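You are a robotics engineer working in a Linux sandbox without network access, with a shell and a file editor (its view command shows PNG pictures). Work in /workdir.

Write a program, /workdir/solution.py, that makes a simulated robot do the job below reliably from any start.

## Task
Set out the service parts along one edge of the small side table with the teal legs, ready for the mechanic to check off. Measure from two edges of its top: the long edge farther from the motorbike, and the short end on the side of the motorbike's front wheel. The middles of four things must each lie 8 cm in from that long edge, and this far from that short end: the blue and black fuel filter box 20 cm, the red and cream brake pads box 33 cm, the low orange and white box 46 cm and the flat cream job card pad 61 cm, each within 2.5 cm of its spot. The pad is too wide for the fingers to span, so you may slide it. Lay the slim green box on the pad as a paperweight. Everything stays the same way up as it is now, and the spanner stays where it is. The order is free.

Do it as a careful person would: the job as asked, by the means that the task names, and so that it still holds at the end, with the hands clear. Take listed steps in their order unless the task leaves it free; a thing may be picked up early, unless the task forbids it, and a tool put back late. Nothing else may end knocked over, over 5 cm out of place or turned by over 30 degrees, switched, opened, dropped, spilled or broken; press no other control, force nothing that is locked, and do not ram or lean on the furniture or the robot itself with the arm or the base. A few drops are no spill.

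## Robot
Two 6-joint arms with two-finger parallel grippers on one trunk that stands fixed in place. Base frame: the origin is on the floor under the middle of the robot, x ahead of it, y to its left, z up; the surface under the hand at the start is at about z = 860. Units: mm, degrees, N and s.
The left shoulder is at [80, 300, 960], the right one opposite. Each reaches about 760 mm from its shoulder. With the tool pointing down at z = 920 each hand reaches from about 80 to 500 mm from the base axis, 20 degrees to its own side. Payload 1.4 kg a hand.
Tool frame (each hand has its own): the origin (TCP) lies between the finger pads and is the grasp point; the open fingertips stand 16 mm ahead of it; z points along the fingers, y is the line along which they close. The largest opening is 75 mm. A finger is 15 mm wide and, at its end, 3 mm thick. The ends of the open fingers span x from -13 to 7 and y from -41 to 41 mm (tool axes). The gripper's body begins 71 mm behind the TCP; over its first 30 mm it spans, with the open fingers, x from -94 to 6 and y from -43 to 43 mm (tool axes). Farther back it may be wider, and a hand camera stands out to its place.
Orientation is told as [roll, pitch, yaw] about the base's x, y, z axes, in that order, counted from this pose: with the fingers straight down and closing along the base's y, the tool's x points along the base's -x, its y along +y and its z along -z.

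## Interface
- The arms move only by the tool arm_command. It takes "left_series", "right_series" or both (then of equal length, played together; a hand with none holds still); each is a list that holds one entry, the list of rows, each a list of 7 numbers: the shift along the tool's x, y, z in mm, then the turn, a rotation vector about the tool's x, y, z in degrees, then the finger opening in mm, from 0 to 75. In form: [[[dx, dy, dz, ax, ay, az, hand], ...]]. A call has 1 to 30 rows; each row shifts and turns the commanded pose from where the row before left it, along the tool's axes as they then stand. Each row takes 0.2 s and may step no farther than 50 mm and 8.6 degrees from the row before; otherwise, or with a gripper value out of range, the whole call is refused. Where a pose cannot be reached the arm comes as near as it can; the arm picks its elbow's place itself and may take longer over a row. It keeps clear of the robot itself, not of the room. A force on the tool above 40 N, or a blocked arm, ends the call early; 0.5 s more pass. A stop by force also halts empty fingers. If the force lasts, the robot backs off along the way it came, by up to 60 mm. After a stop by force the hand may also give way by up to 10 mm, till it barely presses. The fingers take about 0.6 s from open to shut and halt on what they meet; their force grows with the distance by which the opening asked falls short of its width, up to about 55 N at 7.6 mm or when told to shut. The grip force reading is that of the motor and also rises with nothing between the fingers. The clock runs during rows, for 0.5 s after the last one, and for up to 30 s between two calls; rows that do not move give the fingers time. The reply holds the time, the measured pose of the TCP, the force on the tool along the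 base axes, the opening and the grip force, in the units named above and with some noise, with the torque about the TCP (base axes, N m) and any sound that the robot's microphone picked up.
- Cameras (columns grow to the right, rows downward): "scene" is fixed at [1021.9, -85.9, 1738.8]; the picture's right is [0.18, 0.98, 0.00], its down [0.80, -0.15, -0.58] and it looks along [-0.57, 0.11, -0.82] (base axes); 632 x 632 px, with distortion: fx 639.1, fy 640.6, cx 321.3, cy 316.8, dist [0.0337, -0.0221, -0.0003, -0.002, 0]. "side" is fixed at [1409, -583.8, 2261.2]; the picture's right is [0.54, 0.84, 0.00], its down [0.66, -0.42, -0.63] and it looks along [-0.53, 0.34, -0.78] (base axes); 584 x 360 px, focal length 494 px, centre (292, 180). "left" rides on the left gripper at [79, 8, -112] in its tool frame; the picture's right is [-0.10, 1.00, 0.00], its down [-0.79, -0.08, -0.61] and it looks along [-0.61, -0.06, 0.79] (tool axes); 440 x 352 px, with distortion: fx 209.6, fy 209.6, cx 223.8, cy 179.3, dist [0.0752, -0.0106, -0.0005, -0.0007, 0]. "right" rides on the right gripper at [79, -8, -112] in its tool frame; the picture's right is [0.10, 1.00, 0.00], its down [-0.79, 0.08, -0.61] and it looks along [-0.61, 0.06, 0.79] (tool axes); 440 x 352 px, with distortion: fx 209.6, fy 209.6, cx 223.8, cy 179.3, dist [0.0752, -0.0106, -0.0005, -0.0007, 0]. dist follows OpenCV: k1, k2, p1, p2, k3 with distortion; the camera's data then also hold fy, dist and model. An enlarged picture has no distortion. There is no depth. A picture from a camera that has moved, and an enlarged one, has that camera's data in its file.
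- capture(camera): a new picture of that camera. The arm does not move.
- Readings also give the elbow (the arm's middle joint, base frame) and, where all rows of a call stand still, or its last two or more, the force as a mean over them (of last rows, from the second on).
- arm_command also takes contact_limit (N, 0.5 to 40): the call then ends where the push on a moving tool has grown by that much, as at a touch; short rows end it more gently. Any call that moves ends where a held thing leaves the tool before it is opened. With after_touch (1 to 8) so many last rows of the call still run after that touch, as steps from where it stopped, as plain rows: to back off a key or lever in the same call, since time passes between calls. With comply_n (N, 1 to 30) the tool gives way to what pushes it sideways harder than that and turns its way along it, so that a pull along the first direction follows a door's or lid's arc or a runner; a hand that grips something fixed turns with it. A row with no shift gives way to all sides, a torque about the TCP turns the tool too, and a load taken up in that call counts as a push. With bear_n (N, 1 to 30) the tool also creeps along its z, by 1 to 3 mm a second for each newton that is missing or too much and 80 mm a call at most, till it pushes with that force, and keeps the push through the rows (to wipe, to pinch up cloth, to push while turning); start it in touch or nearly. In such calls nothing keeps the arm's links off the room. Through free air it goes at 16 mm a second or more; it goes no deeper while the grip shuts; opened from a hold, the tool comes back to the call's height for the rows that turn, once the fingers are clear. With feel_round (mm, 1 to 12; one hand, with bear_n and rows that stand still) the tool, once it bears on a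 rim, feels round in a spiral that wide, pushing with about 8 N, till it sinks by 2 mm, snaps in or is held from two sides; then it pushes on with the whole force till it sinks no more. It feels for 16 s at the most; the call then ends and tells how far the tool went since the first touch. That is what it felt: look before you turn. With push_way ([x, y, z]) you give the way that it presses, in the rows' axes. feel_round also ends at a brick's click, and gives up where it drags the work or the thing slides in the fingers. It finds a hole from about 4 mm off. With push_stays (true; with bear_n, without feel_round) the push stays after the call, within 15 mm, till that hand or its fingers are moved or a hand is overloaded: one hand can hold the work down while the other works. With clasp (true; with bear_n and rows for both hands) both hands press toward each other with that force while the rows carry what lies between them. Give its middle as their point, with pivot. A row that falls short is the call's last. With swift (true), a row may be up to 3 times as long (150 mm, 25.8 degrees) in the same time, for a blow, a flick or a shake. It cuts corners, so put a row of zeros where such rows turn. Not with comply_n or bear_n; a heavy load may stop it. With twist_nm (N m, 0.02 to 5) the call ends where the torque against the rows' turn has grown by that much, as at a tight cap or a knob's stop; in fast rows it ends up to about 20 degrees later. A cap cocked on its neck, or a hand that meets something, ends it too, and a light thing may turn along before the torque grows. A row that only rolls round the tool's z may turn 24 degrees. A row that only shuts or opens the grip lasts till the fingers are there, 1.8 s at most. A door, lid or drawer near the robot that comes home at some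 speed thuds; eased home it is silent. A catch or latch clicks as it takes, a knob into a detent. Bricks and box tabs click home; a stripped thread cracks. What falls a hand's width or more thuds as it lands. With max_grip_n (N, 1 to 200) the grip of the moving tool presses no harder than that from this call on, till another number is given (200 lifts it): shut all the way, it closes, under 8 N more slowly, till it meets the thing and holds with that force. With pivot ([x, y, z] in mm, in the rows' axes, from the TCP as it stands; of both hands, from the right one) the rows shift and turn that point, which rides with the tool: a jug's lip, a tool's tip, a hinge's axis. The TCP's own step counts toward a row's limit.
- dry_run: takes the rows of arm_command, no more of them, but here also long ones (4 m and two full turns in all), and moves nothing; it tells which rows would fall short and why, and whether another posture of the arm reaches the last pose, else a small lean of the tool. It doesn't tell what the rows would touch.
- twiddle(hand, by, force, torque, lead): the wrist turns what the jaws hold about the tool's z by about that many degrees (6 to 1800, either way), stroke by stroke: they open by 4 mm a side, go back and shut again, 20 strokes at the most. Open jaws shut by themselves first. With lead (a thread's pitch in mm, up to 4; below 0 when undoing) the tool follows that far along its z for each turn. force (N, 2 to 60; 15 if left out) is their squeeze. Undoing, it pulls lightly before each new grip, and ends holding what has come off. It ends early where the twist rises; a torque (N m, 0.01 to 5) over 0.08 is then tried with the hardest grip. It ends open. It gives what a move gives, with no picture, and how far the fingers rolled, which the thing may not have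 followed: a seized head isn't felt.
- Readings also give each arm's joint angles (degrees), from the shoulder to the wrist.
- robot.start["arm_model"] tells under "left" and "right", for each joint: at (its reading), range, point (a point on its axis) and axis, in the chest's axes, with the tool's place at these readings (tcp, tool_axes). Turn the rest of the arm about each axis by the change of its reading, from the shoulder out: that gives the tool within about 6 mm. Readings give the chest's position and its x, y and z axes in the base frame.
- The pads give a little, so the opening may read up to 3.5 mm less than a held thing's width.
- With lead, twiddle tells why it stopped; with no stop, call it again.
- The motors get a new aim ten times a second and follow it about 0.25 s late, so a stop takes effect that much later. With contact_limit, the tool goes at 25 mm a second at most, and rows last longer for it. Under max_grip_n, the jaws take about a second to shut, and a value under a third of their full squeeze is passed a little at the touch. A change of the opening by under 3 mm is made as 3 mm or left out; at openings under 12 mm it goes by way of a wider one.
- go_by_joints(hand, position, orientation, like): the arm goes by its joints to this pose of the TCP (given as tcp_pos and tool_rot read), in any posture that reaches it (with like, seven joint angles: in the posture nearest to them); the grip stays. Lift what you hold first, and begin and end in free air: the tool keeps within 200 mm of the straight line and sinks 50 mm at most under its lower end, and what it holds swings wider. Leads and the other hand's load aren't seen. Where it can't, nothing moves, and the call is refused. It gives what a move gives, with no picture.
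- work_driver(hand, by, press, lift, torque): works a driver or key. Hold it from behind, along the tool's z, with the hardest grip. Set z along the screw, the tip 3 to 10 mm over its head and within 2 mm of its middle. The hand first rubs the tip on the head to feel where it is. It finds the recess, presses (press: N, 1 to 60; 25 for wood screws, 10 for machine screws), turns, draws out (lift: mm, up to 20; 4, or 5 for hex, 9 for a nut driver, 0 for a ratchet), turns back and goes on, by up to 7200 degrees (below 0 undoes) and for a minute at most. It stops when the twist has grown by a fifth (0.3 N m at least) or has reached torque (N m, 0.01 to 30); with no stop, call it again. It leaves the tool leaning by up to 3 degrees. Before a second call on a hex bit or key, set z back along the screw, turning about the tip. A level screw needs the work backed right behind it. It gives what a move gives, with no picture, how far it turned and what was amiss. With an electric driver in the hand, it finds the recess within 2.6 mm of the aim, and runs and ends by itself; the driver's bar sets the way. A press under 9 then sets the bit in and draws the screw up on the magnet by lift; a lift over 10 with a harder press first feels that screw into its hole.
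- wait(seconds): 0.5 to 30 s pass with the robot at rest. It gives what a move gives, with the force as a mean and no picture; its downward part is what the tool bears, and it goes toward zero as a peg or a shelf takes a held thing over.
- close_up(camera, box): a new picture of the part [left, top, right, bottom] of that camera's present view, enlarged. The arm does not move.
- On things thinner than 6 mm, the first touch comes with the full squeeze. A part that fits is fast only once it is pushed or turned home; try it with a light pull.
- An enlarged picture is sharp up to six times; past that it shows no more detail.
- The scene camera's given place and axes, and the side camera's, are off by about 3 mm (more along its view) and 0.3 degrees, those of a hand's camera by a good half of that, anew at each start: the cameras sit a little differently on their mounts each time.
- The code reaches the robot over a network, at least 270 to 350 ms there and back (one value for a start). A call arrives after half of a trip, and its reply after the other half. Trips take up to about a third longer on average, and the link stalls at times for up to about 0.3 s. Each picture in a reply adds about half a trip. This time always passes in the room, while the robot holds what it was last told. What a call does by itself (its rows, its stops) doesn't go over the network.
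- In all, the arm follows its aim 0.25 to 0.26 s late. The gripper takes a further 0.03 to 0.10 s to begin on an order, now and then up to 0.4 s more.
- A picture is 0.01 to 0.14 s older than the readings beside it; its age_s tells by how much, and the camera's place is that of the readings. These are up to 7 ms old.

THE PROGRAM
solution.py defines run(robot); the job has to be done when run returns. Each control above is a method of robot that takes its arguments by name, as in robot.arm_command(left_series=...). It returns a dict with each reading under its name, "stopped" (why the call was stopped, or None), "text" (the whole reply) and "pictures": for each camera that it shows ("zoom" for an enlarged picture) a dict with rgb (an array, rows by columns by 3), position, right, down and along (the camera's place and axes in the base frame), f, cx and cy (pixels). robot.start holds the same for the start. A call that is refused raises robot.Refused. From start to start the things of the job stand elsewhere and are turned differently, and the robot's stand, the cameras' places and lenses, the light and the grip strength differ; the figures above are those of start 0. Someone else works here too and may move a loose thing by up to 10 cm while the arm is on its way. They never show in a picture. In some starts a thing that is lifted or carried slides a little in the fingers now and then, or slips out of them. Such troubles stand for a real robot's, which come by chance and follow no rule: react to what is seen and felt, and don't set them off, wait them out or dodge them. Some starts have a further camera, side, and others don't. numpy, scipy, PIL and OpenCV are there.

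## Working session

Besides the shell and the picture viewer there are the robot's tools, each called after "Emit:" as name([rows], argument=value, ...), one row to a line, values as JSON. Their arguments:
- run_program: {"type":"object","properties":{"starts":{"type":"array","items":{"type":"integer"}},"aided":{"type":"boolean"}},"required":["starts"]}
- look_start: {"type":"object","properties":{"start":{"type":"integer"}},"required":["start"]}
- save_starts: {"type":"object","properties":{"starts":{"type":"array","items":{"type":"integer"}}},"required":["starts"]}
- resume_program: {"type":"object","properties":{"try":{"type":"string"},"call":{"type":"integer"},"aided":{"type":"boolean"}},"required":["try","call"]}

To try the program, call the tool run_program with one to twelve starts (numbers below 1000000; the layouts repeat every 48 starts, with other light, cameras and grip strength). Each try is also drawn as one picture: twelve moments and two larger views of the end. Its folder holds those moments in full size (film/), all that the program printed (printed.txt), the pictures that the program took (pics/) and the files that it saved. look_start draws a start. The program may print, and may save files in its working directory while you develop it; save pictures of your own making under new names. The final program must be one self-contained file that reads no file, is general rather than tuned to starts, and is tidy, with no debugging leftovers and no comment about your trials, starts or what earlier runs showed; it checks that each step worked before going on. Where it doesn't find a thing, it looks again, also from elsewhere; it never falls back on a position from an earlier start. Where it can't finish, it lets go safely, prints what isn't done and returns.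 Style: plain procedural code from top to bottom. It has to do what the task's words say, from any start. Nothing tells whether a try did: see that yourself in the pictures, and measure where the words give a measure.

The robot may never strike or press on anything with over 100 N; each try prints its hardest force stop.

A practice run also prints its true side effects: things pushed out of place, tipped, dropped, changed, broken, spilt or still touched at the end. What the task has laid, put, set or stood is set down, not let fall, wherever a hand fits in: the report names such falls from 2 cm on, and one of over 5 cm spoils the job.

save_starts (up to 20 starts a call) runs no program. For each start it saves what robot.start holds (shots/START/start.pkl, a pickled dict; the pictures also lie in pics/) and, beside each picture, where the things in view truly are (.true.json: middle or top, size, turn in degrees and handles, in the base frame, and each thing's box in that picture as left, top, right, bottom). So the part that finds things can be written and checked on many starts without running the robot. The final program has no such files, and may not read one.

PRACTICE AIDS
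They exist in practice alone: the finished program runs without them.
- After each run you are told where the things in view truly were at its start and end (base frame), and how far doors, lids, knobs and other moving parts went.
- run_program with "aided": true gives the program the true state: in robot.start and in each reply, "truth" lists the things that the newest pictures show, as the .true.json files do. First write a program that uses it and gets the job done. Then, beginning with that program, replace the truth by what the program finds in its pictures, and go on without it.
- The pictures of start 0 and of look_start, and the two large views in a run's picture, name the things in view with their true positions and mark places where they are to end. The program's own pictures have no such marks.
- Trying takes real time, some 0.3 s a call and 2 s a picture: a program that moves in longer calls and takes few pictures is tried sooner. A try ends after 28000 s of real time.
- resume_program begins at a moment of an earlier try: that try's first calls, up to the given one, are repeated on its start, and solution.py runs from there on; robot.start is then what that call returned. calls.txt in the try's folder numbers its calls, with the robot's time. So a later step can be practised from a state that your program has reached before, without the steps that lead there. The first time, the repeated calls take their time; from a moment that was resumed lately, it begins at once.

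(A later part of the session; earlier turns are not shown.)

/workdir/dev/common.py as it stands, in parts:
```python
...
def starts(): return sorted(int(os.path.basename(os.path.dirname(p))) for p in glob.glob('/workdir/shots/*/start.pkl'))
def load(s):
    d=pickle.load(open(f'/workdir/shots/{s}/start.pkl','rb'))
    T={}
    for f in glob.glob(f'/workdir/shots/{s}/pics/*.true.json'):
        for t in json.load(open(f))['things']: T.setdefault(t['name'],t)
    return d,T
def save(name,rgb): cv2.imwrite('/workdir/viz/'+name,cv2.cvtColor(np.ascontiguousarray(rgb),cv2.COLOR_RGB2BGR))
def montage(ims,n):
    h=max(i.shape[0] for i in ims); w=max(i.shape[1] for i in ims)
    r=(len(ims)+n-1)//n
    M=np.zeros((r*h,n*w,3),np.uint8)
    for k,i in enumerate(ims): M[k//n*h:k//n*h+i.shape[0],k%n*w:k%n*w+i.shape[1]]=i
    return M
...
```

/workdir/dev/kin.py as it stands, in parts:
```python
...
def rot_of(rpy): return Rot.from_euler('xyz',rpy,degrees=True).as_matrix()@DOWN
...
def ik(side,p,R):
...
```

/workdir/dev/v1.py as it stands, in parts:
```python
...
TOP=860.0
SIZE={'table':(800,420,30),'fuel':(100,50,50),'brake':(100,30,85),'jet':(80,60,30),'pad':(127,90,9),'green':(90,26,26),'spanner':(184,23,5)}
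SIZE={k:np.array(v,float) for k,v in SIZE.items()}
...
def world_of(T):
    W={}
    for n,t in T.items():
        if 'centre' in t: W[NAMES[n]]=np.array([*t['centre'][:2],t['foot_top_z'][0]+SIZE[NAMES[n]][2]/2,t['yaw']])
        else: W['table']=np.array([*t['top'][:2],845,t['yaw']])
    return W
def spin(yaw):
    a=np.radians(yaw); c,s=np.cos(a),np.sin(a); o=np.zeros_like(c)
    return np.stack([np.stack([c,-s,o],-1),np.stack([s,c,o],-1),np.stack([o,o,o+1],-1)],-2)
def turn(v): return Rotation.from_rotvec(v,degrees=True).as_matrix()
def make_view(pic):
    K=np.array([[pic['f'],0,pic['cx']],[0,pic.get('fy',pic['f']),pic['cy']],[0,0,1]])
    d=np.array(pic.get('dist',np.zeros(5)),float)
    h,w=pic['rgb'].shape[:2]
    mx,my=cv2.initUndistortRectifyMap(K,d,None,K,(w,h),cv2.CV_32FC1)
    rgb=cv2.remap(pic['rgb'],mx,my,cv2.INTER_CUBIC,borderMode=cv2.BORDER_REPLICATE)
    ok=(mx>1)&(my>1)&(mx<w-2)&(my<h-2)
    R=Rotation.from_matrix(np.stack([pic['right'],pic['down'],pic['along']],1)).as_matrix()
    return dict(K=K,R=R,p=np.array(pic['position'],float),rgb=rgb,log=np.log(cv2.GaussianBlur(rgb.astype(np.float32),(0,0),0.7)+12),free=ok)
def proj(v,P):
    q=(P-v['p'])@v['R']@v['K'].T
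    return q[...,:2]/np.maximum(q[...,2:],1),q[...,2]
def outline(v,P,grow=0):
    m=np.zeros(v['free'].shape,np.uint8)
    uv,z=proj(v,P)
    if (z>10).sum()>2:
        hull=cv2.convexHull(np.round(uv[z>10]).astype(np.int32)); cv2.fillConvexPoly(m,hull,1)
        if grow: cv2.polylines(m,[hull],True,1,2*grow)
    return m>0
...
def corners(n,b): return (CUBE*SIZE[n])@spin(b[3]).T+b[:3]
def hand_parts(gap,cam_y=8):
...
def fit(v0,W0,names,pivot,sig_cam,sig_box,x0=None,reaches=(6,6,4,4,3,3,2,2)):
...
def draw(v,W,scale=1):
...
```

```bash
cd /workdir/dev; cat > t2.py <<'E'
from common import *
from v1 import *
np.set_printoptions(precision=1,suppress=True,linewidth=200)
rows=[];ims=[]
for s in starts():
    d,T=load(s); W=world_of(T)
    for c in ('scene','side'):
        v=make_view(d['pictures'][c]); names=[n for n in W if n not in('spanner','table')]
        v2,W2,x,C,q=fit(v,W,names,v['p'],[.3,.3,.3,3,3,3],[.4,.4,.4],reaches=(8,8,6,6,4,4,3,3,2,2))
        if min(a[1] for a in q.values())<0.5: continue
        b=W['table']; Q=spin(b[3]); eye=(v2['p']-b[:3])@Q
        for k,(ax,sg) in enumerate([(0,1),(0,-1),(1,1),(1,-1)]):
            o=np.arange(-20,20,0.5); t=np.linspace(-.45,.45,100)*SIZE['table'][1-ax]
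            P=np.zeros((100,len(o),3)); P[...,2]=15; P[...,ax]=sg*(SIZE['table'][ax]/2+o); P[...,1-ax]=t[:,None]
            uv=proj(v2,P@Q.T+b[:3])[0].astype(np.float32); ok=((uv>3)&(uv<np.array(v['free'].shape[::-1])-3)).all((1,2))
            if ok.sum()<30: continue
            pr=cv2.remap(v['log'],uv[...,0],uv[...,1],cv2.INTER_LINEAR)[ok]
            g=np.median(np.linalg.norm(pr[:,2:]-pr[:,:-2],axis=2),0)
            rows.append((k,(sg*eye[ax]-SIZE['table'][ax]/2)/eye[2],o[1:-1][g.argmax()]))
rows=np.array(rows)
im=np.full((420,1600,3),255,np.uint8)
for k in range(4):
    cv2.line(im,(400*k,210),(400*k+390,210),(200,200,200)); cv2.line(im,(400*k+250,0),(400*k+250,420),(200,200,200))
    for _,a,o in rows[rows[:,0]==k]: cv2.circle(im,(int(400*k+250+a*150),int(210-o*10)),2,(0,0,0),-1)
save('a.png',im)
E
python3 t2.py
```

```text
(no output)
```

View /workdir/viz/a.png

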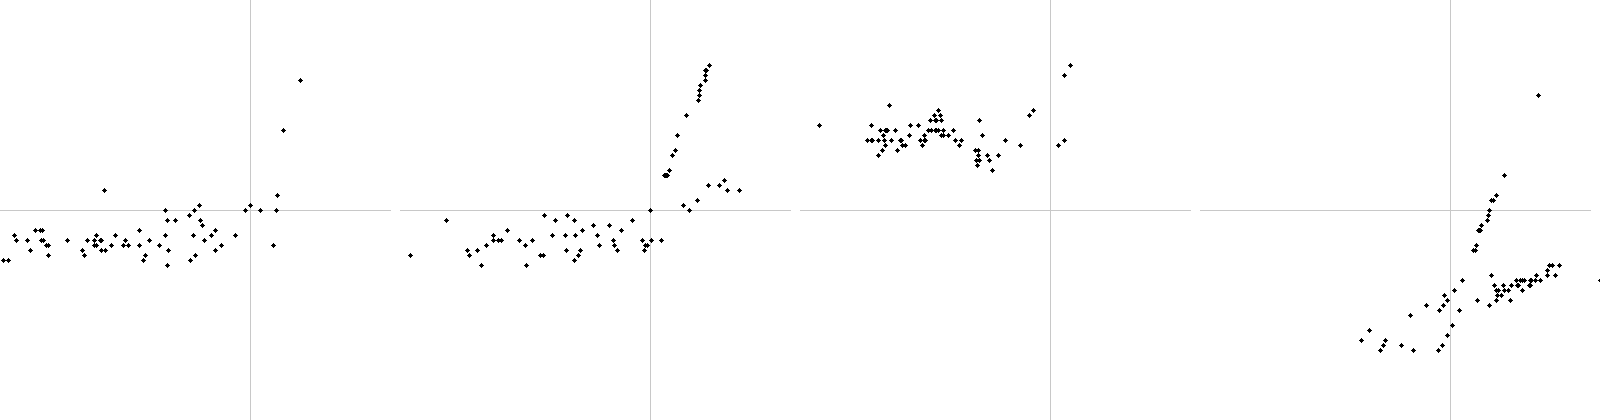

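```bash
cd /workdir/dev; python3 - <<'E'
import re
s=open('v1.py').read()
s=s.replace("'table':(800,420,30)","'table':(800,420,32)")
s=s.replace("else: W['table']=np.array([*t['top'][:2],845,t['yaw']])","else: W['table']=np.array([*t['top'][:2],840.5,t['yaw']])+np.append(spin(t['yaw'])[:,1]*10,0)")
s+='''
FACES=[(k,s) for k in range(3) for s in(-1,1) if (k,s)!=(2,-1)]
def face_quad(n,k,s,shrink=0):
    h=SIZE[n]/2; q=np.zeros((4,3)); q[:,k]=s*h[k]
    q[:,(k+1)%3]=np.array([-1,1,1,-1])*(h[(k+1)%3]-shrink); q[:,(k+2)%3]=np.array([-1,-1,1,1])*(h[(k+2)%3]-shrink)*s
    return q
def bare_table(v,W,grow=4):
    b=W['table']; g=np.stack(np.meshgrid(np.linspace(-.48,.48,41),np.linspace(-.47,.47,21),[.6]),-1).reshape(-1,3)
    P=(g*SIZE['table'])@spin(b[3]).T+b[:3]
    m=outline(v,P)&v['free']
    for n in W:
        if n!='table': m&=~outline(v,corners(n,W[n]),grow)
    return m
def features(v,bare):
    L=v['log']-np.median(v['log'][bare],0)
    return np.stack([L[...,0]-L[...,1],L[...,2]-L[...,1],L.mean(2)],-1)
'''
open('v1.py','w').write(s)
E
cat > t1.py <<'E'
from common import *
from v1 import *
np.set_printoptions(precision=2,suppress=True,linewidth=200)
out=[];X=[]
for s in starts():
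    d,T=load(s); W=world_of(T)
    for c in ('scene','side'):
        v=make_view(d['pictures'][c]); names=[n for n in W if n!='spanner']
        v2,W2,x,C,q=fit(v,W,names,v['p'],[.3,.3,.3,3,3,3],[.4,.4,.4],reaches=(8,8,6,6,4,4,3,3,2,2))
        if c=='scene' and s<5: print(s,c,x[:6],q)
        out.append((s,c,v2,W2,q)); X.append(np.r_[x[:6],min(a[1] for a in q.values())])
X=np.array(X); print(X[::2].mean(0),X[::2].std(0),X[1::2].mean(0),X[1::2].std(0))
pickle.dump(out,open('scenefits.pkl','wb'))
E
python3 t1.py
cat > t3.py <<'E'
from common import *
from v1 import *
np.set_printoptions(precision=2,suppress=True,linewidth=200)
out=pickle.load(open('scenefits.pkl','rb'))
S={}
rng=np.random.default_rng(0)
for s,c,v,W,q in out:
    bare=bare_table(v,W); F=features(v,bare)
    S.setdefault(('table',2),[]).append(F[bare][rng.choice(bare.sum(),500)])
    for n in W:
        if n in('table','spanner') or q.get(n,(0,0))[1]<0.55: continue
        b=W[n]; Q=spin(b[3]); eye=(v['p']-b[:3])@Q
        for k,sg in FACES:
            if sg*eye[k]>SIZE[n][k]/2:
                m=outline(v,face_quad(n,k,sg,1.5)@Q.T+b[:3])
                S.setdefault((n,k),[]).append(F[m])
S={k:np.concatenate(a) for k,a in S.items()}
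pickle.dump(S,open('samples.pkl','wb'))
ims=[]
for k in sorted(S):
    a=S[k][rng.choice(len(S[k]),6000)]
    im=np.full((240,480,3),255,np.uint8)
    for x0 in(120,360): cv2.line(im,(x0,0),(x0,240),(220,220,220))
    cv2.line(im,(0,120),(480,120),(220,220,220))
    col=np.clip(150*np.exp(np.stack([a[:,0],0*a[:,0],a[:,1]],1)-(a[:,:1]+a[:,1:2])/3+a[:,2:]*0.5-0.3),0,255)
    for f,cc in zip(a,col):
        im[int(np.clip(120-f[1]*110,0,239)),int(np.clip(120+f[0]*100,0,239))]=cc
        im[int(np.clip(120-f[2]*70,0,239)),int(np.clip(360+(f[0]-f[1])*100,241,479))]=cc
    cv2.putText(im,str(k),(2,14),0,0.5,(0,0,0)); ims.append(im)
save('a.png',montage(ims,4))
print(np.percentile(S['table',2],[1,10,50,90,99],axis=0)); print(np.percentile(S['pad',2],[1,10,50,90,99],axis=0))
E
python3 t3.py
```

```text
0 scene [ 0.1  -0.59  0.15 -5.95 -0.2   0.65] {'pad': (75, 0.96), 'table': (408, 0.71), 'jet': (46, 0.87), 'green': (52, 0.76), 'fuel': (68, 0.7), 'brake': (74, 0.84)}
1 scene [ 0.09  0.05  0.38 -2.08 -3.06  3.14] {'pad': (69, 0.96), 'table': (428, 0.74), 'jet': (57, 0.73), 'green': (45, 0.93), 'fuel': (63, 0.83), 'brake': (77, 0.72)}
2 scene [ 0.15  0.13 -0.34 -0.97 -3.3   3.18] {'pad': (76, 0.97), 'table': (422, 0.77), 'jet': (53, 0.76), 'green': (56, 0.89), 'fuel': (67, 0.75), 'brake': (70, 0.77)}
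3 scene [-0.27  0.03 -0.18  0.31 -1.22  4.04] {'pad': (78, 0.88), 'table': (418, 0.53), 'jet': (54, 0.74), 'green': (39, 0.75), 'fuel': (69, 0.92), 'brake': (68, 0.84)}
4 scene [ 0.17 -0.26 -0.03 -5.19  0.28 -0.58] {'pad': (80, 0.89), 'table': (342, 0.75), 'jet': (71, 0.67), 'green': (54, 0.86), 'fuel': (71, 0.66), 'brake': (70, 0.76)}
[ 0.   -0.12 -0.05 -1.44 -0.4   3.14  0.64] [0.17 0.24 0.18 2.63 1.76 2.64 0.07] [ 0.03 -0.1  -0.04 -0.86  0.38  0.9   0.67] [0.11 0.15 0.14 1.59 1.42 1.81 0.12]
[[-0.02 -0.02 -1.01]
 [-0.01 -0.01 -0.32]
 [ 0.   -0.    0.  ]
 [ 0.01  0.01  0.06]
 [ 0.06  0.02  0.11]]
[[-0.05 -0.04 -0.28]
 [ 0.01 -0.03 -0.1 ]
 [ 0.04 -0.01  0.29]
 [ 0.06  0.03  0.35]
 [ 0.27  0.05  0.38]]
```

View /workdir/viz/a.png

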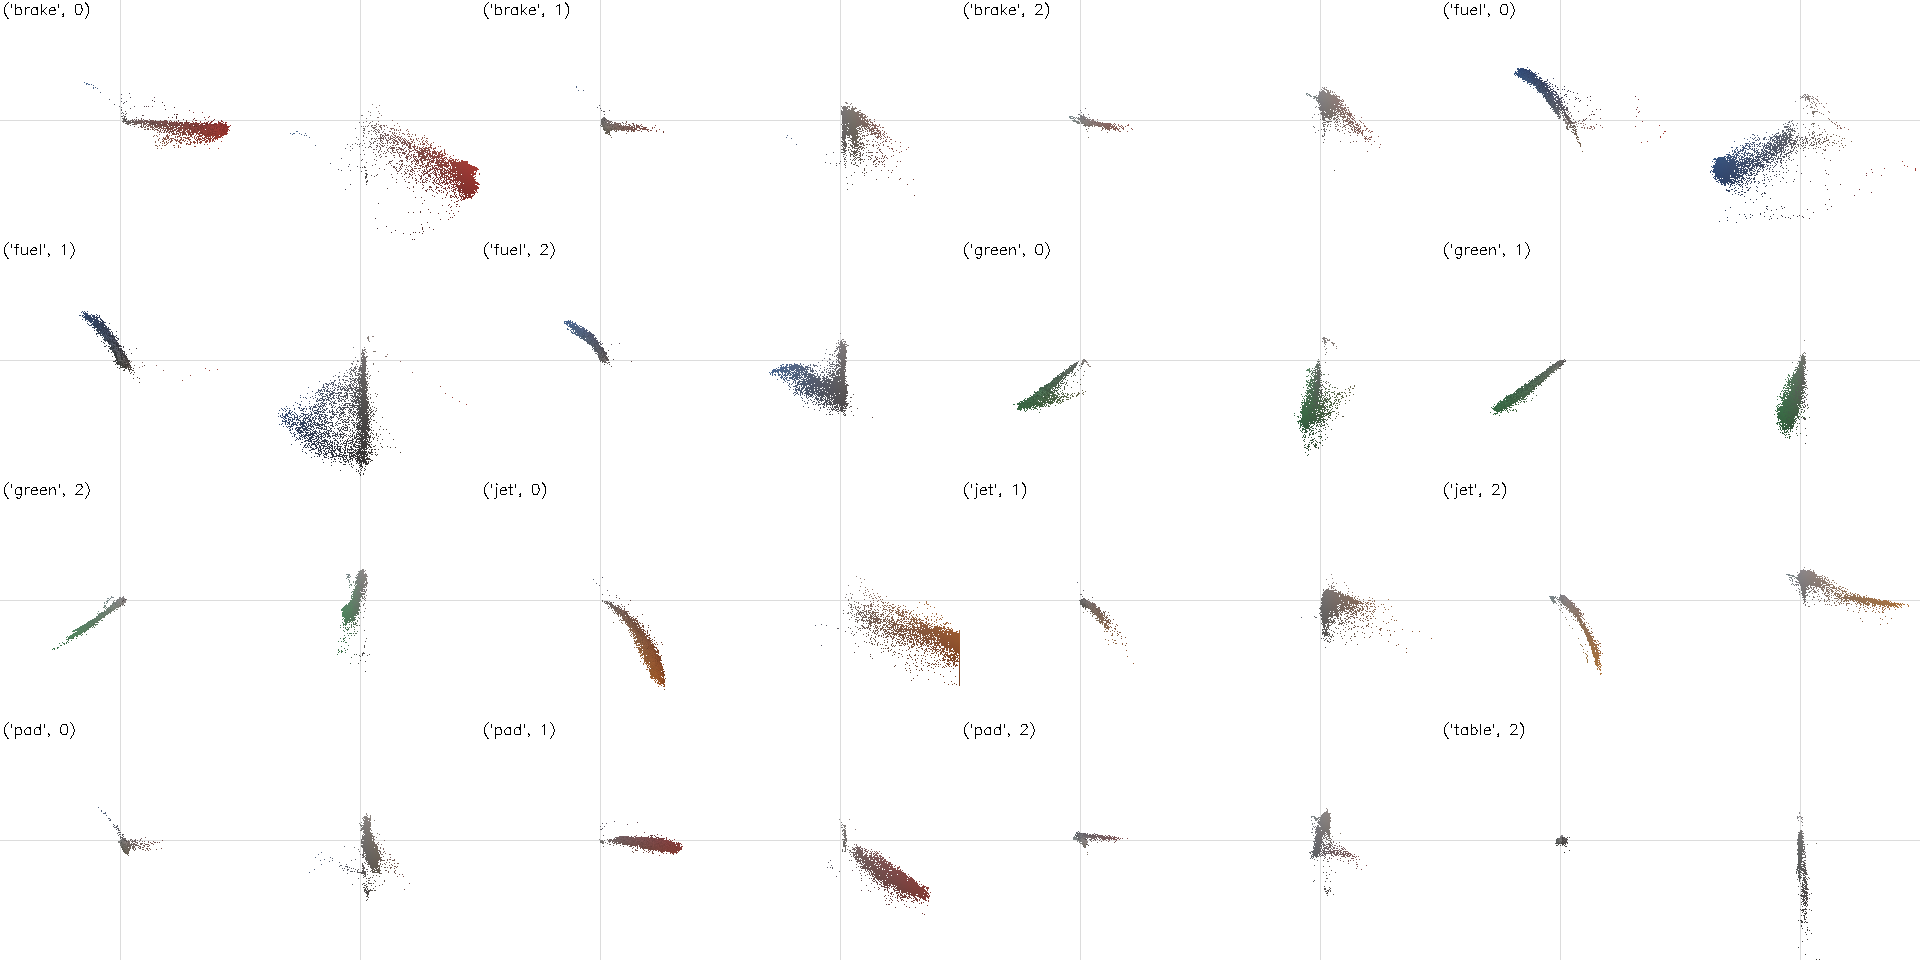

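```bash
cd /workdir/dev; sed -i "s/K=np.array(\[\[pic\['f'\],0,pic\['cx'\]\],\[0,pic.get('fy',pic\['f'\]),pic\['cy'\]\]/K=np.array([[pic['f'],0,pic['cx']-.5],[0,pic.get('fy',pic['f']),pic['cy']-.5]/" v1.py
cat >> v1.py <<'E'
def ramp(x,a,b): return np.clip((x-a)/(b-a),0,1)
def classes(v,bare):
    F=features(v,bare); a,b,l=F[...,0],F[...,1],F[...,2]
    c=np.hypot(a,b); h=np.degrees(np.arctan2(b,a))
    vivid=ramp(c,.08,.2)
    hue=[vivid*ramp(np.abs((h-m+180)%360-180),w+6,w-6) for m,w in((0,25),(-50,25),(-140,25),(130,28))]
    light=(1-vivid)*ramp(l,.09,.2); dark=(1-vivid)*ramp(l,-.45,-.75)
    rest=1-vivid-light-dark
    cream=rest*ramp(a-b,.03,.07)
    return np.stack(hue+[light,dark,cream,rest-cream],-1).astype(np.float32)*v['free'][...,None]
# red orange green blue light dark cream plain
WEIGHTS={'brake':[[3,0,-1,-1,0,-.5,0,-1.5],[2,0,-1,-1,.5,.5,1.5,-.6],[2,0,-1,-1,2,-.5,1,-1.5]],
'fuel':[[-1,0,-1,3,-1,.5,0,-1.5],[-1,-1,-1,3,0,1.5,0,-1.2],[-1,-1,-1,3,0,1.5,0,-1.2]],
'jet':[[0,3,-1,-1,0,-.5,0,-1.5],[0,2,-1,-1,1,.5,1,-.6],[-1,3,-1,-1,2,-.5,1,-1.5]],
'green':[[-1,-1,3,-1,0,0,0,-1.5],[-1,-1,3,-1,0,0,0,-1.5],[-1,-1,3,-1,1.5,0,0,-1.5]],
'pad':[[0,-1,-1,-1,.5,0,1,-.5],[2,-1,-1,-1,.5,0,1,-.5],[0,-1,-1,-1,2,-.5,1,-1]]}
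def row_sums(cl,n):
    return [np.pad(np.cumsum(cl@np.array(w,np.float32),1),((1,1),(1,0))) for w in WEIGHTS[n]]
def quad_sum(C,uv,rows=14):
    a,b=uv,np.roll(uv,-1,-2)
    area=(a[...,0]*b[...,1]-a[...,1]*b[...,0]).sum(-1)
    out=np.zeros(len(uv)); k=area<0; a,b=a[k],b[k]
    lo,hi=np.clip(a[...,1].min(1),-1,C.shape[0]-2),np.clip(a[...,1].max(1),-1,C.shape[0]-2)
    r=(lo[:,None]+(hi-lo)[:,None]*(np.arange(rows)+.5)/rows)[...,None]
    a,b=a[:,None],b[:,None]
    cross=(a[...,1]<=r).astype(int)-(b[...,1]<=r)
    u=a[...,0]+(r-a[...,1])*(b[...,0]-a[...,0])/np.where(cross!=0,b[...,1]-a[...,1],1)
    val=C[np.round(r).astype(int)+1,np.clip(u+1,0,C.shape[1]-1).astype(int)]
    out[k]=-(val*cross).sum((1,2))*(hi-lo)/rows
    return out
def box_score(v,sums,n,Q,c):
    """Q (H,3,3), c (H,3): box frames in the world as seen by v"""
    s=0
    for k,sg in FACES:
        uv,z=proj(v,np.einsum('hij,kj->hki',Q,face_quad(n,k,sg))+c[:,None])
        s=s+quad_sum(sums[k],uv)*(z.min(1)>5)
    return s
def coarse(v,W,names,pivot,sig,rng):
    cl=classes(v,bare_table(v,W)); sums={n:row_sums(cl,n) for n in names}
    area={n:outline(v,corners(n,W[n]))[v['free']].sum() for n in names}
    names=[n for n in names if area[n]>150 and proj(v,corners(n,W[n]))[1].min()>15]
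    sig=np.array(sig,float); mean=np.zeros(6); cov=np.diag(sig**2)
    if not names: return mean
    for it in range(7):
        x=rng.multivariate_normal(mean,cov,1000 if it==0 else 500)
        Qi=turn(-x[:,:3]); s=-0.5*((x/sig)**2).sum(1)
        for n in names:
            c=np.einsum('hij,hj->hi',Qi,W[n][:3]-pivot-x[:,3:])+pivot
            s=s+box_score(v,sums[n],n,Qi@spin(W[n][3]),c)/np.sqrt(area[n])*0.7
        e=x[np.argsort(-s)[:40]]; mean=e.mean(0); cov=1.3*np.cov(e.T)+np.diag((sig*.02)**2)
    return mean
def hand_view(pic,p,R,gap):
    v=make_view(pic)
    for part in hand_parts(gap): v['free']=v['free']&~outline(v,part@R.T+p,5)
    return v
E
cat > t4.py <<'E'
from common import *
from v1 import *
from kin import *
import time,sys
np.set_printoptions(precision=1,suppress=True,linewidth=200)
rng=np.random.default_rng(0); ims=[]; out=[]
for s in (0,1,2):
    L=pickle.load(open(f'/workdir/runs/005_start{s}/log.pkl','rb'))
    d,T=load(s); W=world_of(T); W.pop('spanner'); last=None
    for tag,r,cmd in L:
        if 'left_tcp_pos' in r: last=r
        for h,pic in r['pictures'].items():
            if h in('left','right') and tag=='cap':
                t=time.time()
                p=np.array(last[h+'_tcp_pos']); R=rot_of(last[h+'_tool_rot'])
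                v=hand_view(pic,p,R,75); names=[n for n in W if n!='table']
                x0=coarse(v,W,names,p,[3,3,3,6,6,6],rng)
                v2,W2,x,C,q=fit(v,W,list(W),p,[4,4,4,8,8,8],[.4,.4,.4],x0)
                print(s,h,ik(1 if h=='left' else -1,p,R)[0].round(),'tool rot',x[:3]@R,'base rot',x[:3],'pos',x[3:6],'sd',np.sqrt(np.diag(C))[3:6].max().round(1),'d',np.abs(x[:6]-x0).max().round(1),np.mean([a[1] for a in q.values()]).round(2))
                ims.append(draw(v2,W2)); out.append((s,h,p,R,x[:6],C[:6,:6],v2,W2,q,last))
pickle.dump(out,open('handfits.pkl','wb'))
save('a.png',montage(ims[:24:2],4))
E
time python3 t4.py
```

```text
0 right [ 1. 27. 66. 52. -0. -0.] tool rot [ 0.5 -0.7 -0.6] base rot [-0.7 -0.8  0.3] pos [4.7 1.6 3.3] sd 0.6 d 2.6 0.83
0 right [ -4.  30.  64.  59.  24. -39.] tool rot [ 0.8 -0.2 -1.4] base rot [-1.1 -1.1  0.7] pos [1.7 5.6 1.6] sd 0.5 d 1.3 0.73
0 right [  6.  30.  64.  59. -24.  39.] tool rot [ 0.3 -1.3  0.4] base rot [-0.8 -1.  -0.5] pos [0.8 1.5 3.1] sd 0.7 d 4.3 0.85
0 right [ 1. 25. 74. 61. -0.  0.] tool rot [ 0.4 -0.5 -0.3] base rot [-0.5 -0.5  0.2] pos [1.8 4.  0.9] sd 0.8 d 4.3 0.86
0 right [16. 42. 41. 62. -0.  0.] tool rot [ 0.3 -1.1 -0.9] base rot [-0.5 -1.3  0.5] pos [4.1 5.3 1.4] sd 0.9 d 2.6 0.85
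0 right [ 11.  46.  37.  70.  23. -38.] tool rot [ 1.4  0.2 -1.4] base rot [-1.2 -1.5  0.3] pos [0.2 9.8 2. ] sd 0.6 d 1.9 0.84
0 right [ 20.  46.  37.  70. -23.  38.] tool rot [-0.3 -0.8 -0.2] base rot [-0.2 -0.8  0.3] pos [5.3 1.3 0.5] sd 0.5 d 2.1 0.79
0 right [16. 38. 53. 69. -0. -0.] tool rot [ 0.7 -1.4 -1.1] base rot [-0.6 -1.7  0.8] pos [ 1.8  7.9 -2.2] sd 0.5 d 1.2 0.82
0 right [39. 43. 42. 74.  0.  0.] tool rot [ 0.4 -1.  -1. ] base rot [ 0.1 -1.3  0.8] pos [ 2.1  8.3 -2.7] sd 0.5 d 0.5 0.81
0 right [43. 11. 88. 47.  0. -0.] tool rot [ 0.6 -0.9 -1.2] base rot [-0.3 -1.4  0.6] pos [1.7 9.6 1.7] sd 0.7 d 1.8 0.74
0 right [ 37.  13.  88.  53.  24. -40.] tool rot [ 0.9  0.  -1.8] base rot [-0.2 -1.7  0.9] pos [-2.4  8.4  2.6] sd 0.8 d 3.8 0.8
0 right [ 49.  13.  88.  53. -24.  40.] tool rot [-0.4 -1.3 -0.6] base rot [ 0.1 -1.3  0.7] pos [2.1 7.3 0. ] sd 0.5 d 1.2 0.71
0 right [43.  9. 94. 57. -0.  0.] tool rot [ 0.7 -1.5 -1.1] base rot [ 0.3 -1.8  0.8] pos [ 0.2 11.  -3.2] sd 0.8 d 4.0 0.82
0 right [ 0. 25. 85. 70. -0.  0.] tool rot [ 1.4 -2.  -1.3] base rot [-1.4 -2.   1.3] pos [ 2.8  7.2 -0.9] sd 1.9 d 5.2 0.66
0 right [ 0. 28. 94. 58. -0.  0.] tool rot [ 3. -5. -1.] base rot [-3. -5.  1.] pos [ 0.   2.8 -6.6] sd 1.8 d 5.1 0.5
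0 left [-43.  10.  89.  47.   0.  -0.] tool rot [-1.5  4.9 -1.3] base rot [3.6 3.3 1.9] pos [ 5.2 13.3 -6.7] sd 0.6 d 0.9 0.63
0 left [-49.  13.  88.  53.  24. -40.] tool rot [-3.5  2.7  0.5] base rot [3.3 2.5 1.6] pos [ 5.5 13.5 -4.4] sd 0.5 d 1.2 0.71
0 left [-37.  13.  88.  53. -24.  40.] tool rot [ 0.9  4.6 -3. ] base rot [4.3 3.  1.9] pos [ 2.4 11.7 -5. ] sd 0.7 d 2.1 0.69
0 left [-43.   8.  95.  57.  -0.   0.] tool rot [-1.2  4.5 -1.2] base rot [3.6 2.8 1.6] pos [ 5.5 13.  -4. ] sd 1.3 d 3.3 0.81
0 left [-28.  27.  66.  52.  -0.   1.] tool rot [-1.4  4.7 -1. ] base rot [2.8 3.9 1.7] pos [-1.1  7.2 -7.3] sd 0.5 d 1.0 0.78
0 left [-33.  30.  64.  59.  24. -39.] tool rot [-3.4  2.8  0.7] base rot [2.6 3.4 1.4] pos [ 1.2 11.2 -4.3] sd 0.6 d 2.4 0.65
0 left [-23.  30.  64.  59. -24.  39.] tool rot [ 1.3  4.4 -2.9] base rot [3.1 4.2 1.7] pos [-0.4  8.6 -5.4] sd 0.5 d 2.7 0.72
0 left [-28.  25.  73.  62.  -1.   0.] tool rot [-1.4  5.1 -1.3] base rot [3.2 4.1 1.7] pos [ 2.1 10.9 -1.3] sd 0.5 d 3.6 0.79
0 left [-4. 48. 34. 77. -0.  1.] tool rot [-0.6  6.3 -0.7] base rot [0.8 6.3 0.8] pos [-4.7  5.8 -8.6] sd 0.9 d 4.8 0.78
0 left [-0. 24. 86. 69. -0.  0.] tool rot [-0.5  4.8 -1.6] base rot [0.5 4.8 1.6] pos [-0.3  0.9  3.7] sd 1.5 d 8.1 0.75
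0 left [-0. 28. 94. 58.  0.  0.] tool rot [-8.4 -1.   3.6] base rot [ 8.4 -1.  -3.6] pos [ -5.  -15.7   8.4] sd 1.9 d 10.2 0.2
1 right [ 3. 29. 63. 53.  0.  0.] tool rot [ 1.4  0.4 -2.1] base rot [-2.4  0.3  0.9] pos [-0.5 -3.7  4.2] sd 0.8 d 3.9 0.86
1 right [ -1.  33.  60.  60.  24. -39.] tool rot [ 1.3  1.2 -2.7] base rot [-2.8 -0.9  1.4] pos [ 1.4 -2.   3.1] sd 0.6 d 2.2 0.63
1 right [  8.  32.  61.  60. -24.  39.] tool rot [ 1.1 -1.4 -1.8] base rot [-2.4  0.   0.8] pos [-5.6  0.5  2.7] sd 0.9 d 3.8 0.74
1 right [ 4. 27. 70. 63. -0.  0.] tool rot [ 1.4 -0.5 -2.4] base rot [-2.  -0.6  1.8] pos [-0.3 -1.6  0.8] sd 0.8 d 3.2 0.78
1 right [29. 15. 83. 48.  0. -0.] tool rot [ 1.4  0.  -2.3] base rot [-2.1 -1.1  1.1] pos [ 3.4 -0.2  1. ] sd 0.5 d 3.0 0.76
1 right [ 24.  17.  83.  53.  24. -40.] tool rot [ 1.3  1.2 -3. ] base rot [-2.1 -2.2  1.7] pos [3.7 2.6 2. ] sd 0.5 d 2.4 0.73
1 right [ 35.  17.  83.  53. -24.  40.] tool rot [ 0.4 -0.6 -2.2] base rot [-1.6 -0.3  1.5] pos [-0.9 -1.4  3.3] sd 0.5 d 0.7 0.7
1 right [30. 13. 89. 58. -0.  0.] tool rot [ 1.5 -0.4 -2.5] base rot [-1.8 -1.5  1.8] pos [0.9 1.1 0.9] sd 0.4 d 0.5 0.7
1 right [48. 19. 77. 49.  0.  0.] tool rot [ 1.3  0.2 -2.5] base rot [-1.9 -1.7  1.3] pos [3.  0.2 2. ] sd 0.6 d 3.6 0.77
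1 right [ 43.  22.  76.  55.  24. -39.] tool rot [ 1.2  1.6 -3.1] base rot [-1.8 -2.7  1.9] pos [3.2 3.7 2.7] sd 1.1 d 1.8 0.77
1 right [ 53.  22.  76.  55. -24.  39.] tool rot [ 0.5 -0.7 -2.4] base rot [-1.6 -0.9  1.7] pos [-0.5 -1.   1.9] sd 0.5 d 1.4 0.79
1 right [48. 18. 84. 59. -0.  0.] tool rot [ 1.6  0.  -2.5] base rot [-1.6 -1.7  1.8] pos [1.3 2.4 1.1] sd 0.6 d 3.6 0.75
1 right [ 0. 24. 86. 69. -0. -0.] tool rot [ 2.8 -2.4 -2. ] base rot [-2.8 -2.4  2. ] pos [-1.9 -0.4  2.8] sd 1.1 d 5.8 0.61
1 right [ 0. 28. 94. 58. -0. -0.] tool rot [ 3.  -1.3 -1.2] base rot [-3.  -1.4  1.1] pos [-1.1  0.8  4.2] sd 1.7 d 3.9 0.75
1 left [-37.   2.  97.  46.  -0.  -0.] tool rot [-1.5 -2.2 -0.3] base rot [-0.5 -2.4  1.1] pos [-1.9 -5.   8.1] sd 0.6 d 4.3 0.79
1 left [-44.   5.  98.  51.  24. -41.] tool rot [ 0.7 -2.9 -1.8] base rot [-1.4 -3.   1.1] pos [-4.3 -6.6  5.5] sd 0.5 d 1.7 0.82
1 left [-31.   5.  97.  51. -24.  41.] tool rot [-2.5  0.1  1.1] base rot [ 0.7 -2.6  0.5] pos [-1.7 -2.9  7.3] sd 0.9 d 6.3 0.83
1 left [-37.   1. 103.  56.  -0.   0.] tool rot [-1.8 -2.7 -0.5] base rot [-0.5 -3.1  1.1] pos [-1.7 -6.6  2.9] sd 0.8 d 1.8 0.79
1 left [-26.  47.  36.  77.  -0.  -0.] tool rot [-1.4 -2.1 -0.2] base rot [ 0.2 -2.4  0.7] pos [-1.  -6.8  4.6] sd 0.5 d 6.0 0.81
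1 left [-10.  42.  47.  72.   0.  -0.] tool rot [-1.4 -1.9 -0.9] base rot [ 0.7 -2.1  1.3] pos [ 0.6 -2.9  4.5] sd 0.8 d 1.4 0.78
1 left [-0. 25. 86. 69.  0. -0.] tool rot [ 3.4  1.7 -0.4] base rot [-3.4  1.7  0.4] pos [ 8.  13.1 -8.4] sd 1.6 d 13.1 0.51
1 left [-0. 28. 93. 59.  0. -0.] tool rot [ 1.4  2.5 -0.5] base rot [-1.4  2.5  0.5] pos [ 3.8 -0.7  5.2] sd 1.8 d 3.0 0.41
2 right [ 2. 22. 72. 50. -0.  0.] tool rot [1.  4.2 0.5] base rot [-0.7  4.2 -1. ] pos [-0.5 -2.  -4.9] sd 0.5 d 2.2 0.85
2 right [ -3.  25.  72.  56.  23. -39.] tool rot [-1.7  3.3  1.2] base rot [-0.7  3.9 -0.1] pos [ 0.8 -0.4 -5.1] sd 0.5 d 1.1 0.67
2 right [  7.  25.  71.  57. -24.  39.] tool rot [ 1.7 -0.5 -0.2] base rot [-1.5  0.6 -0.8] pos [-5.5  0.9 -5.5] sd 0.9 d 4.3 0.61
2 right [ 3. 21. 80. 60. -0.  0.] tool rot [ 0.7  3.7 -0. ] base rot [-0.8  3.7 -0.2] pos [-2.3 -0.5 -2.1] sd 0.7 d 2.4 0.82
2 right [17. 32. 57. 55. -0.  0.] tool rot [1.3 3.9 0.3] base rot [-1.9  3.5 -1. ] pos [ 0.1 -4.3 -5.2] sd 0.5 d 2.9 0.82
2 right [ 12.  36.  54.  63.  23. -39.] tool rot [-0.9  3.7  1.1] base rot [-2.4  3.1 -0.4] pos [-0.5 -2.  -3.6] sd 0.4 d 2.1 0.78
2 right [ 21.  37.  53.  63. -24.  39.] tool rot [ 2.7  2.5 -1.1] base rot [-1.7  3.4 -0.7] pos [ 0.7 -5.  -3.8] sd 0.5 d 1.5 0.77
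2 right [17. 31. 65. 65. -0.  0.] tool rot [1.6 3.5 0.2] base rot [-2.4  2.9 -0.7] pos [-1.  -1.5 -3. ] sd 0.5 d 1.0 0.69
2 right [41. 19. 79. 48. -0.  1.] tool rot [ 1.2  4.  -0.1] base rot [-3.4  2.4 -0.6] pos [ 5.5 -9.9 -6.2] sd 0.5 d 1.7 0.7
2 right [ 36.  21.  77.  55.  24. -39.] tool rot [-1.   4.4  0.8] base rot [-4.1  1.9 -0.1] pos [ 4.6 -6.8 -3.1] sd 0.9 d 3.2 0.84
2 right [ 47.  21.  77.  55. -24.  40.] tool rot [ 2.9  1.9 -1.5] base rot [-3.3  1.8 -0.5] pos [  4.  -10.1  -4.5] sd 0.5 d 0.5 0.79
2 right [41. 17. 85. 58. -0.  0.] tool rot [ 1.4  4.  -0.3] base rot [-3.7  2.1 -0.2] pos [ 3.6 -8.2 -1.3] sd 0.7 d 0.7 0.75
2 right [ 0. 25. 85. 70. -0.  0.] tool rot [ 1.2  3.9 -0.4] base rot [-1.2  3.9  0.3] pos [3.9 0.7 7.6] sd 1.6 d 7.2 0.79
2 right [ 0. 28. 94. 57. -0. -0.] tool rot [0.9 4.  0.5] base rot [-0.9  4.  -0.5] pos [-3.   1.9  5.8] sd 1.4 d 2.8 0.82
2 left [-39.  14.  84.  47.   0.  -1.] tool rot [-0.7  2.7 -0.5] base rot [1.9 1.9 0.8] pos [ 3.3  7.5 -6.2] sd 0.6 d 3.3 0.76
2 left [-44.  17.  83.  54.  24. -40.] tool rot [-1.9  1.6  0.3] base rot [1.7 1.7 0.8] pos [ 2.2  9.5 -4.3] sd 0.6 d 3.3 0.73
2 left [-33.  17.  82.  54. -24.  40.] tool rot [ 1.1  2.9 -1.3] base rot [2.5 2.2 0.5] pos [ 2.4  6.7 -1.1] sd 0.8 d 5.1 0.86
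2 left [-38.  13.  90.  57.  -0.   0.] tool rot [-0.6  2.6 -0.6] base rot [1.9 1.8 0.8] pos [ 3.4  7.4 -3.2] sd 1.1 d 3.1 0.81
2 left [-0. 25. 85. 70.  0. -0.] tool rot [ 1.4  3.  -0.2] base rot [-1.4  3.   0.2] pos [ 5.4  2.8 -0.8] sd 1.3 d 6.7 0.72
2 left [-0. 28. 94. 58.  0. -0.] tool rot [ 1.4  3.5 -0.8] base rot [-1.4  3.5  0.8] pos [2.  0.9 2.8] sd 1.6 d 2.8 0.75
real	0m15.225s
user	0m14.805s
sys	0m0.834s
```

View /workdir/viz/a.png

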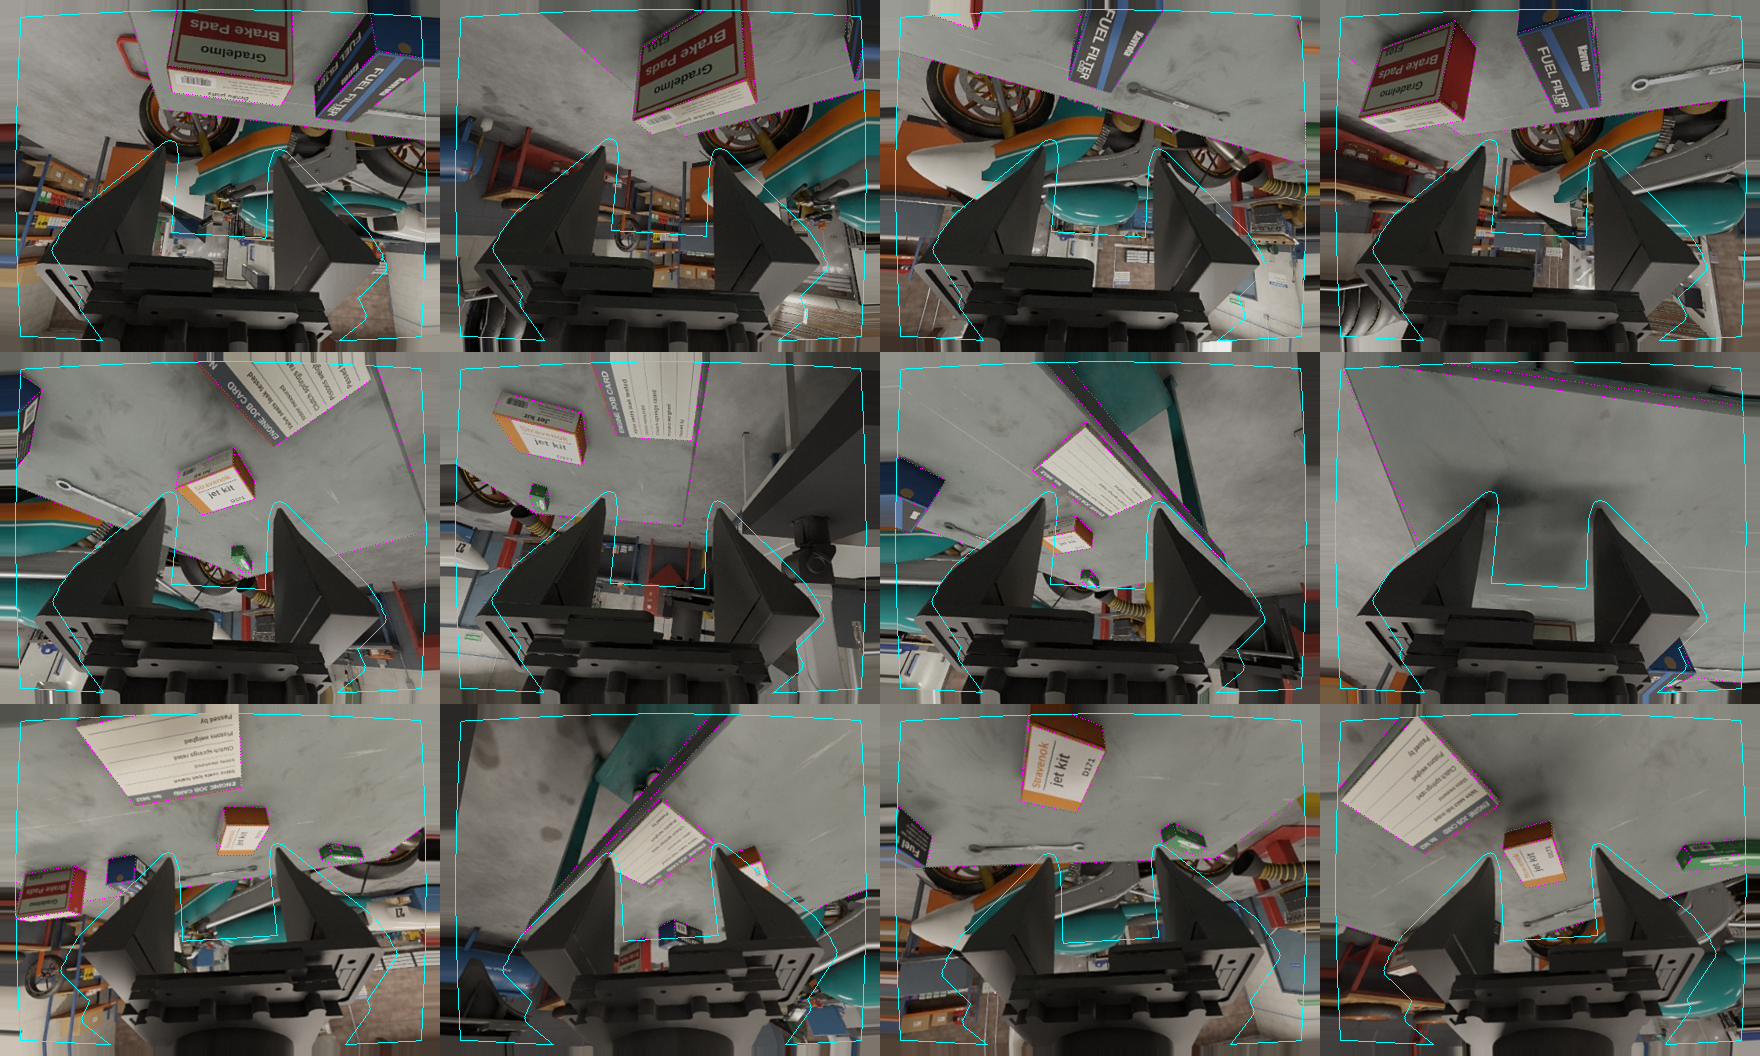

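```bash
cd /workdir/dev; cat >> kin.py <<'E'
def chain(side,q):
    """joint points, axes, tcp, R"""
    q=np.radians(q); e=np.array([np.cos(q[0]),np.sin(q[0]),0]); n=np.array([-e[1],e[0],0]); up=np.array([0,0,1.])
    d=lambda a: np.sin(a)*e+np.cos(a)*up
    base=np.array([60,300*side,960.]); sh=base+20*e; el=sh+264*d(q[1]); w4=el+252.2*d(q[1]+q[2]-np.radians(13.77)); u=d(q[1]+q[2]+q[3]); w5=w4+74*u
    a5=np.cross(n,u); z=np.cos(q[4])*u+np.sin(q[4])*n; x=np.cos(q[5])*a5+np.sin(q[5])*np.cross(z,a5)
    R=np.stack([x,np.cross(z,x),z],1)
    return np.array([base,sh,el,w4,w5,w5]),np.array([up,n,n,n,-a5,z]),w5+166.3*z+44*x,R
E
cat > t5.py <<'E'
from common import *
from v1 import *
from kin import *
np.set_printoptions(precision=2,suppress=True,linewidth=200)
out=pickle.load(open('handfits.pkl','rb'))
G={}
for s,h,p,R,x,C,v2,W2,q,last in out:
    if len(q)<3 or np.mean([a[1] for a in q.values()])<0.62 or p[2]<940: continue
    side=1 if h=='left' else -1
    qq=ik(side,p,R)[0]; O,A,pp,RR=chain(side,qq); assert np.abs(pp-p).max()<0.01 and np.abs(RR-R).max()<1e-3
    J=np.vstack([A.T,np.radians(np.cross(A,p-O)).T])
    cam=p+R@[79,8*side,-112]
    Jc=np.block([[R,np.zeros((3,3))],[np.radians(np.cross(R.T,p-cam)).T,R]])
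    masses=[(O[1]+O[2])/2,(O[2]+O[3])/2,O[4],p-90*R[:,2]-44*R[:,0]]; m=[1.5,1.2,0.8,0.8]; first=[0,0,1,2,3,3]
    tau=np.array([sum(m[k]*np.cross(masses[k]-O[j],[0,0,-9.81e-3])@A[j] for k in range(first[j],4)) for j in range(6)])
    G.setdefault((s,h),[]).append((x,C,J,Jc,tau,qq))
for sag in (0,1):
    keys=list(G); rows=[];b=[]; N=15*len(keys)+4
    for i,k in enumerate(keys):
        for x,C,J,Jc,tau,qq in G[k]:
            A=np.zeros((6,N)); A[:,15*i:15*i+6]=J; A[:,15*i+6:15*i+12]=Jc; A[3:,15*i+12:15*i+15]=np.eye(3); A[:,-4:]=(J*tau)[:,1:5]*sag
            Lw=np.linalg.cholesky(np.linalg.inv(C+np.diag([.2,.2,.2,.7,.7,.7])**2)).T
            rows.append((A,x,Lw,k))
    pr=np.r_[np.tile([3]*6+[.2]*3+[1.5]*3+[.01]*3,len(keys)),[3]*4]
    A=np.vstack([r[2]@r[0] for r in rows]+[np.diag(1/pr)]); b=np.concatenate([r[2]@r[1] for r in rows]+[np.zeros(N)])
    th=np.linalg.lstsq(A,b,rcond=None)[0]
    res=np.array([r[1]-r[0]@th for r in rows])
    print('sag',sag,'rms',res.std(0),'max',np.abs(res).max(0),'coef',th[-4:])
    for i,k in enumerate(keys): print('  ',k,th[15*i:15*i+12])
E
python3 t5.py
```

```text
sag 0 rms [0.3  0.31 0.29 1.68 2.55 1.62] max [0.71 1.46 1.11 5.23 5.95 3.56] coef [-0. -0. -0. -0.]
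   (0, 'right') [ 0.53 -0.5  -0.02 -0.49 -0.53 -0.43  0.16  0.07 -0.09 -1.49  2.48  5.09]
   (0, 'left') [ 0.62  2.34 -2.62  4.48  1.44 -0.58  0.3   0.65 -0.07 -4.83  1.58 -2.05]
   (1, 'right') [ 0.75 -0.12 -0.48  0.02 -1.4  -1.95  0.21  0.57  0.03 -0.34 -0.98  0.58]
   (1, 'left') [-1.22 -0.89  0.09 -1.45  1.76 -1.5  -0.23  0.06  0.03  3.47 -0.78 -0.32]
   (2, 'right') [ 0.04  2.03 -2.58  3.71 -1.25 -0.   -0.05  0.65  0.07 -4.96 -1.47 -0.65]
   (2, 'left') [ 0.7   1.37 -1.57  2.69  0.5   0.12  0.17  0.28 -0.06 -1.9   1.45  0.14]
sag 1 rms [0.28 0.29 0.31 1.67 2.55 1.59] max [0.73 1.34 1.19 5.03 5.88 3.26] coef [ 0.02 -0.36  0.47  0.72]
   (0, 'right') [ 0.53 -0.92  2.55 -0.96 -0.53 -0.43  0.16 -0.   -0.09 -2.25  2.47  5.37]
   (0, 'left') [ 0.62  2.01 -0.17  4.09  1.44 -0.58  0.3   0.57 -0.08 -5.47  1.56 -1.76]
   (1, 'right') [ 0.75 -0.33  1.74 -0.19 -1.37 -1.96  0.23  0.45  0.03 -0.61 -1.    1.13]
   (1, 'left') [-1.22 -1.3   2.59 -1.85  1.75 -1.5  -0.23  0.02  0.03  2.74 -0.76  0.09]
   (2, 'right') [ 0.04  1.74 -0.25  3.4  -1.24 -0.01 -0.05  0.55  0.07 -5.4  -1.48 -0.16]
   (2, 'left') [ 0.69  1.17  0.66  2.44  0.5   0.12  0.16  0.19 -0.06 -2.17  1.44  0.62]
```

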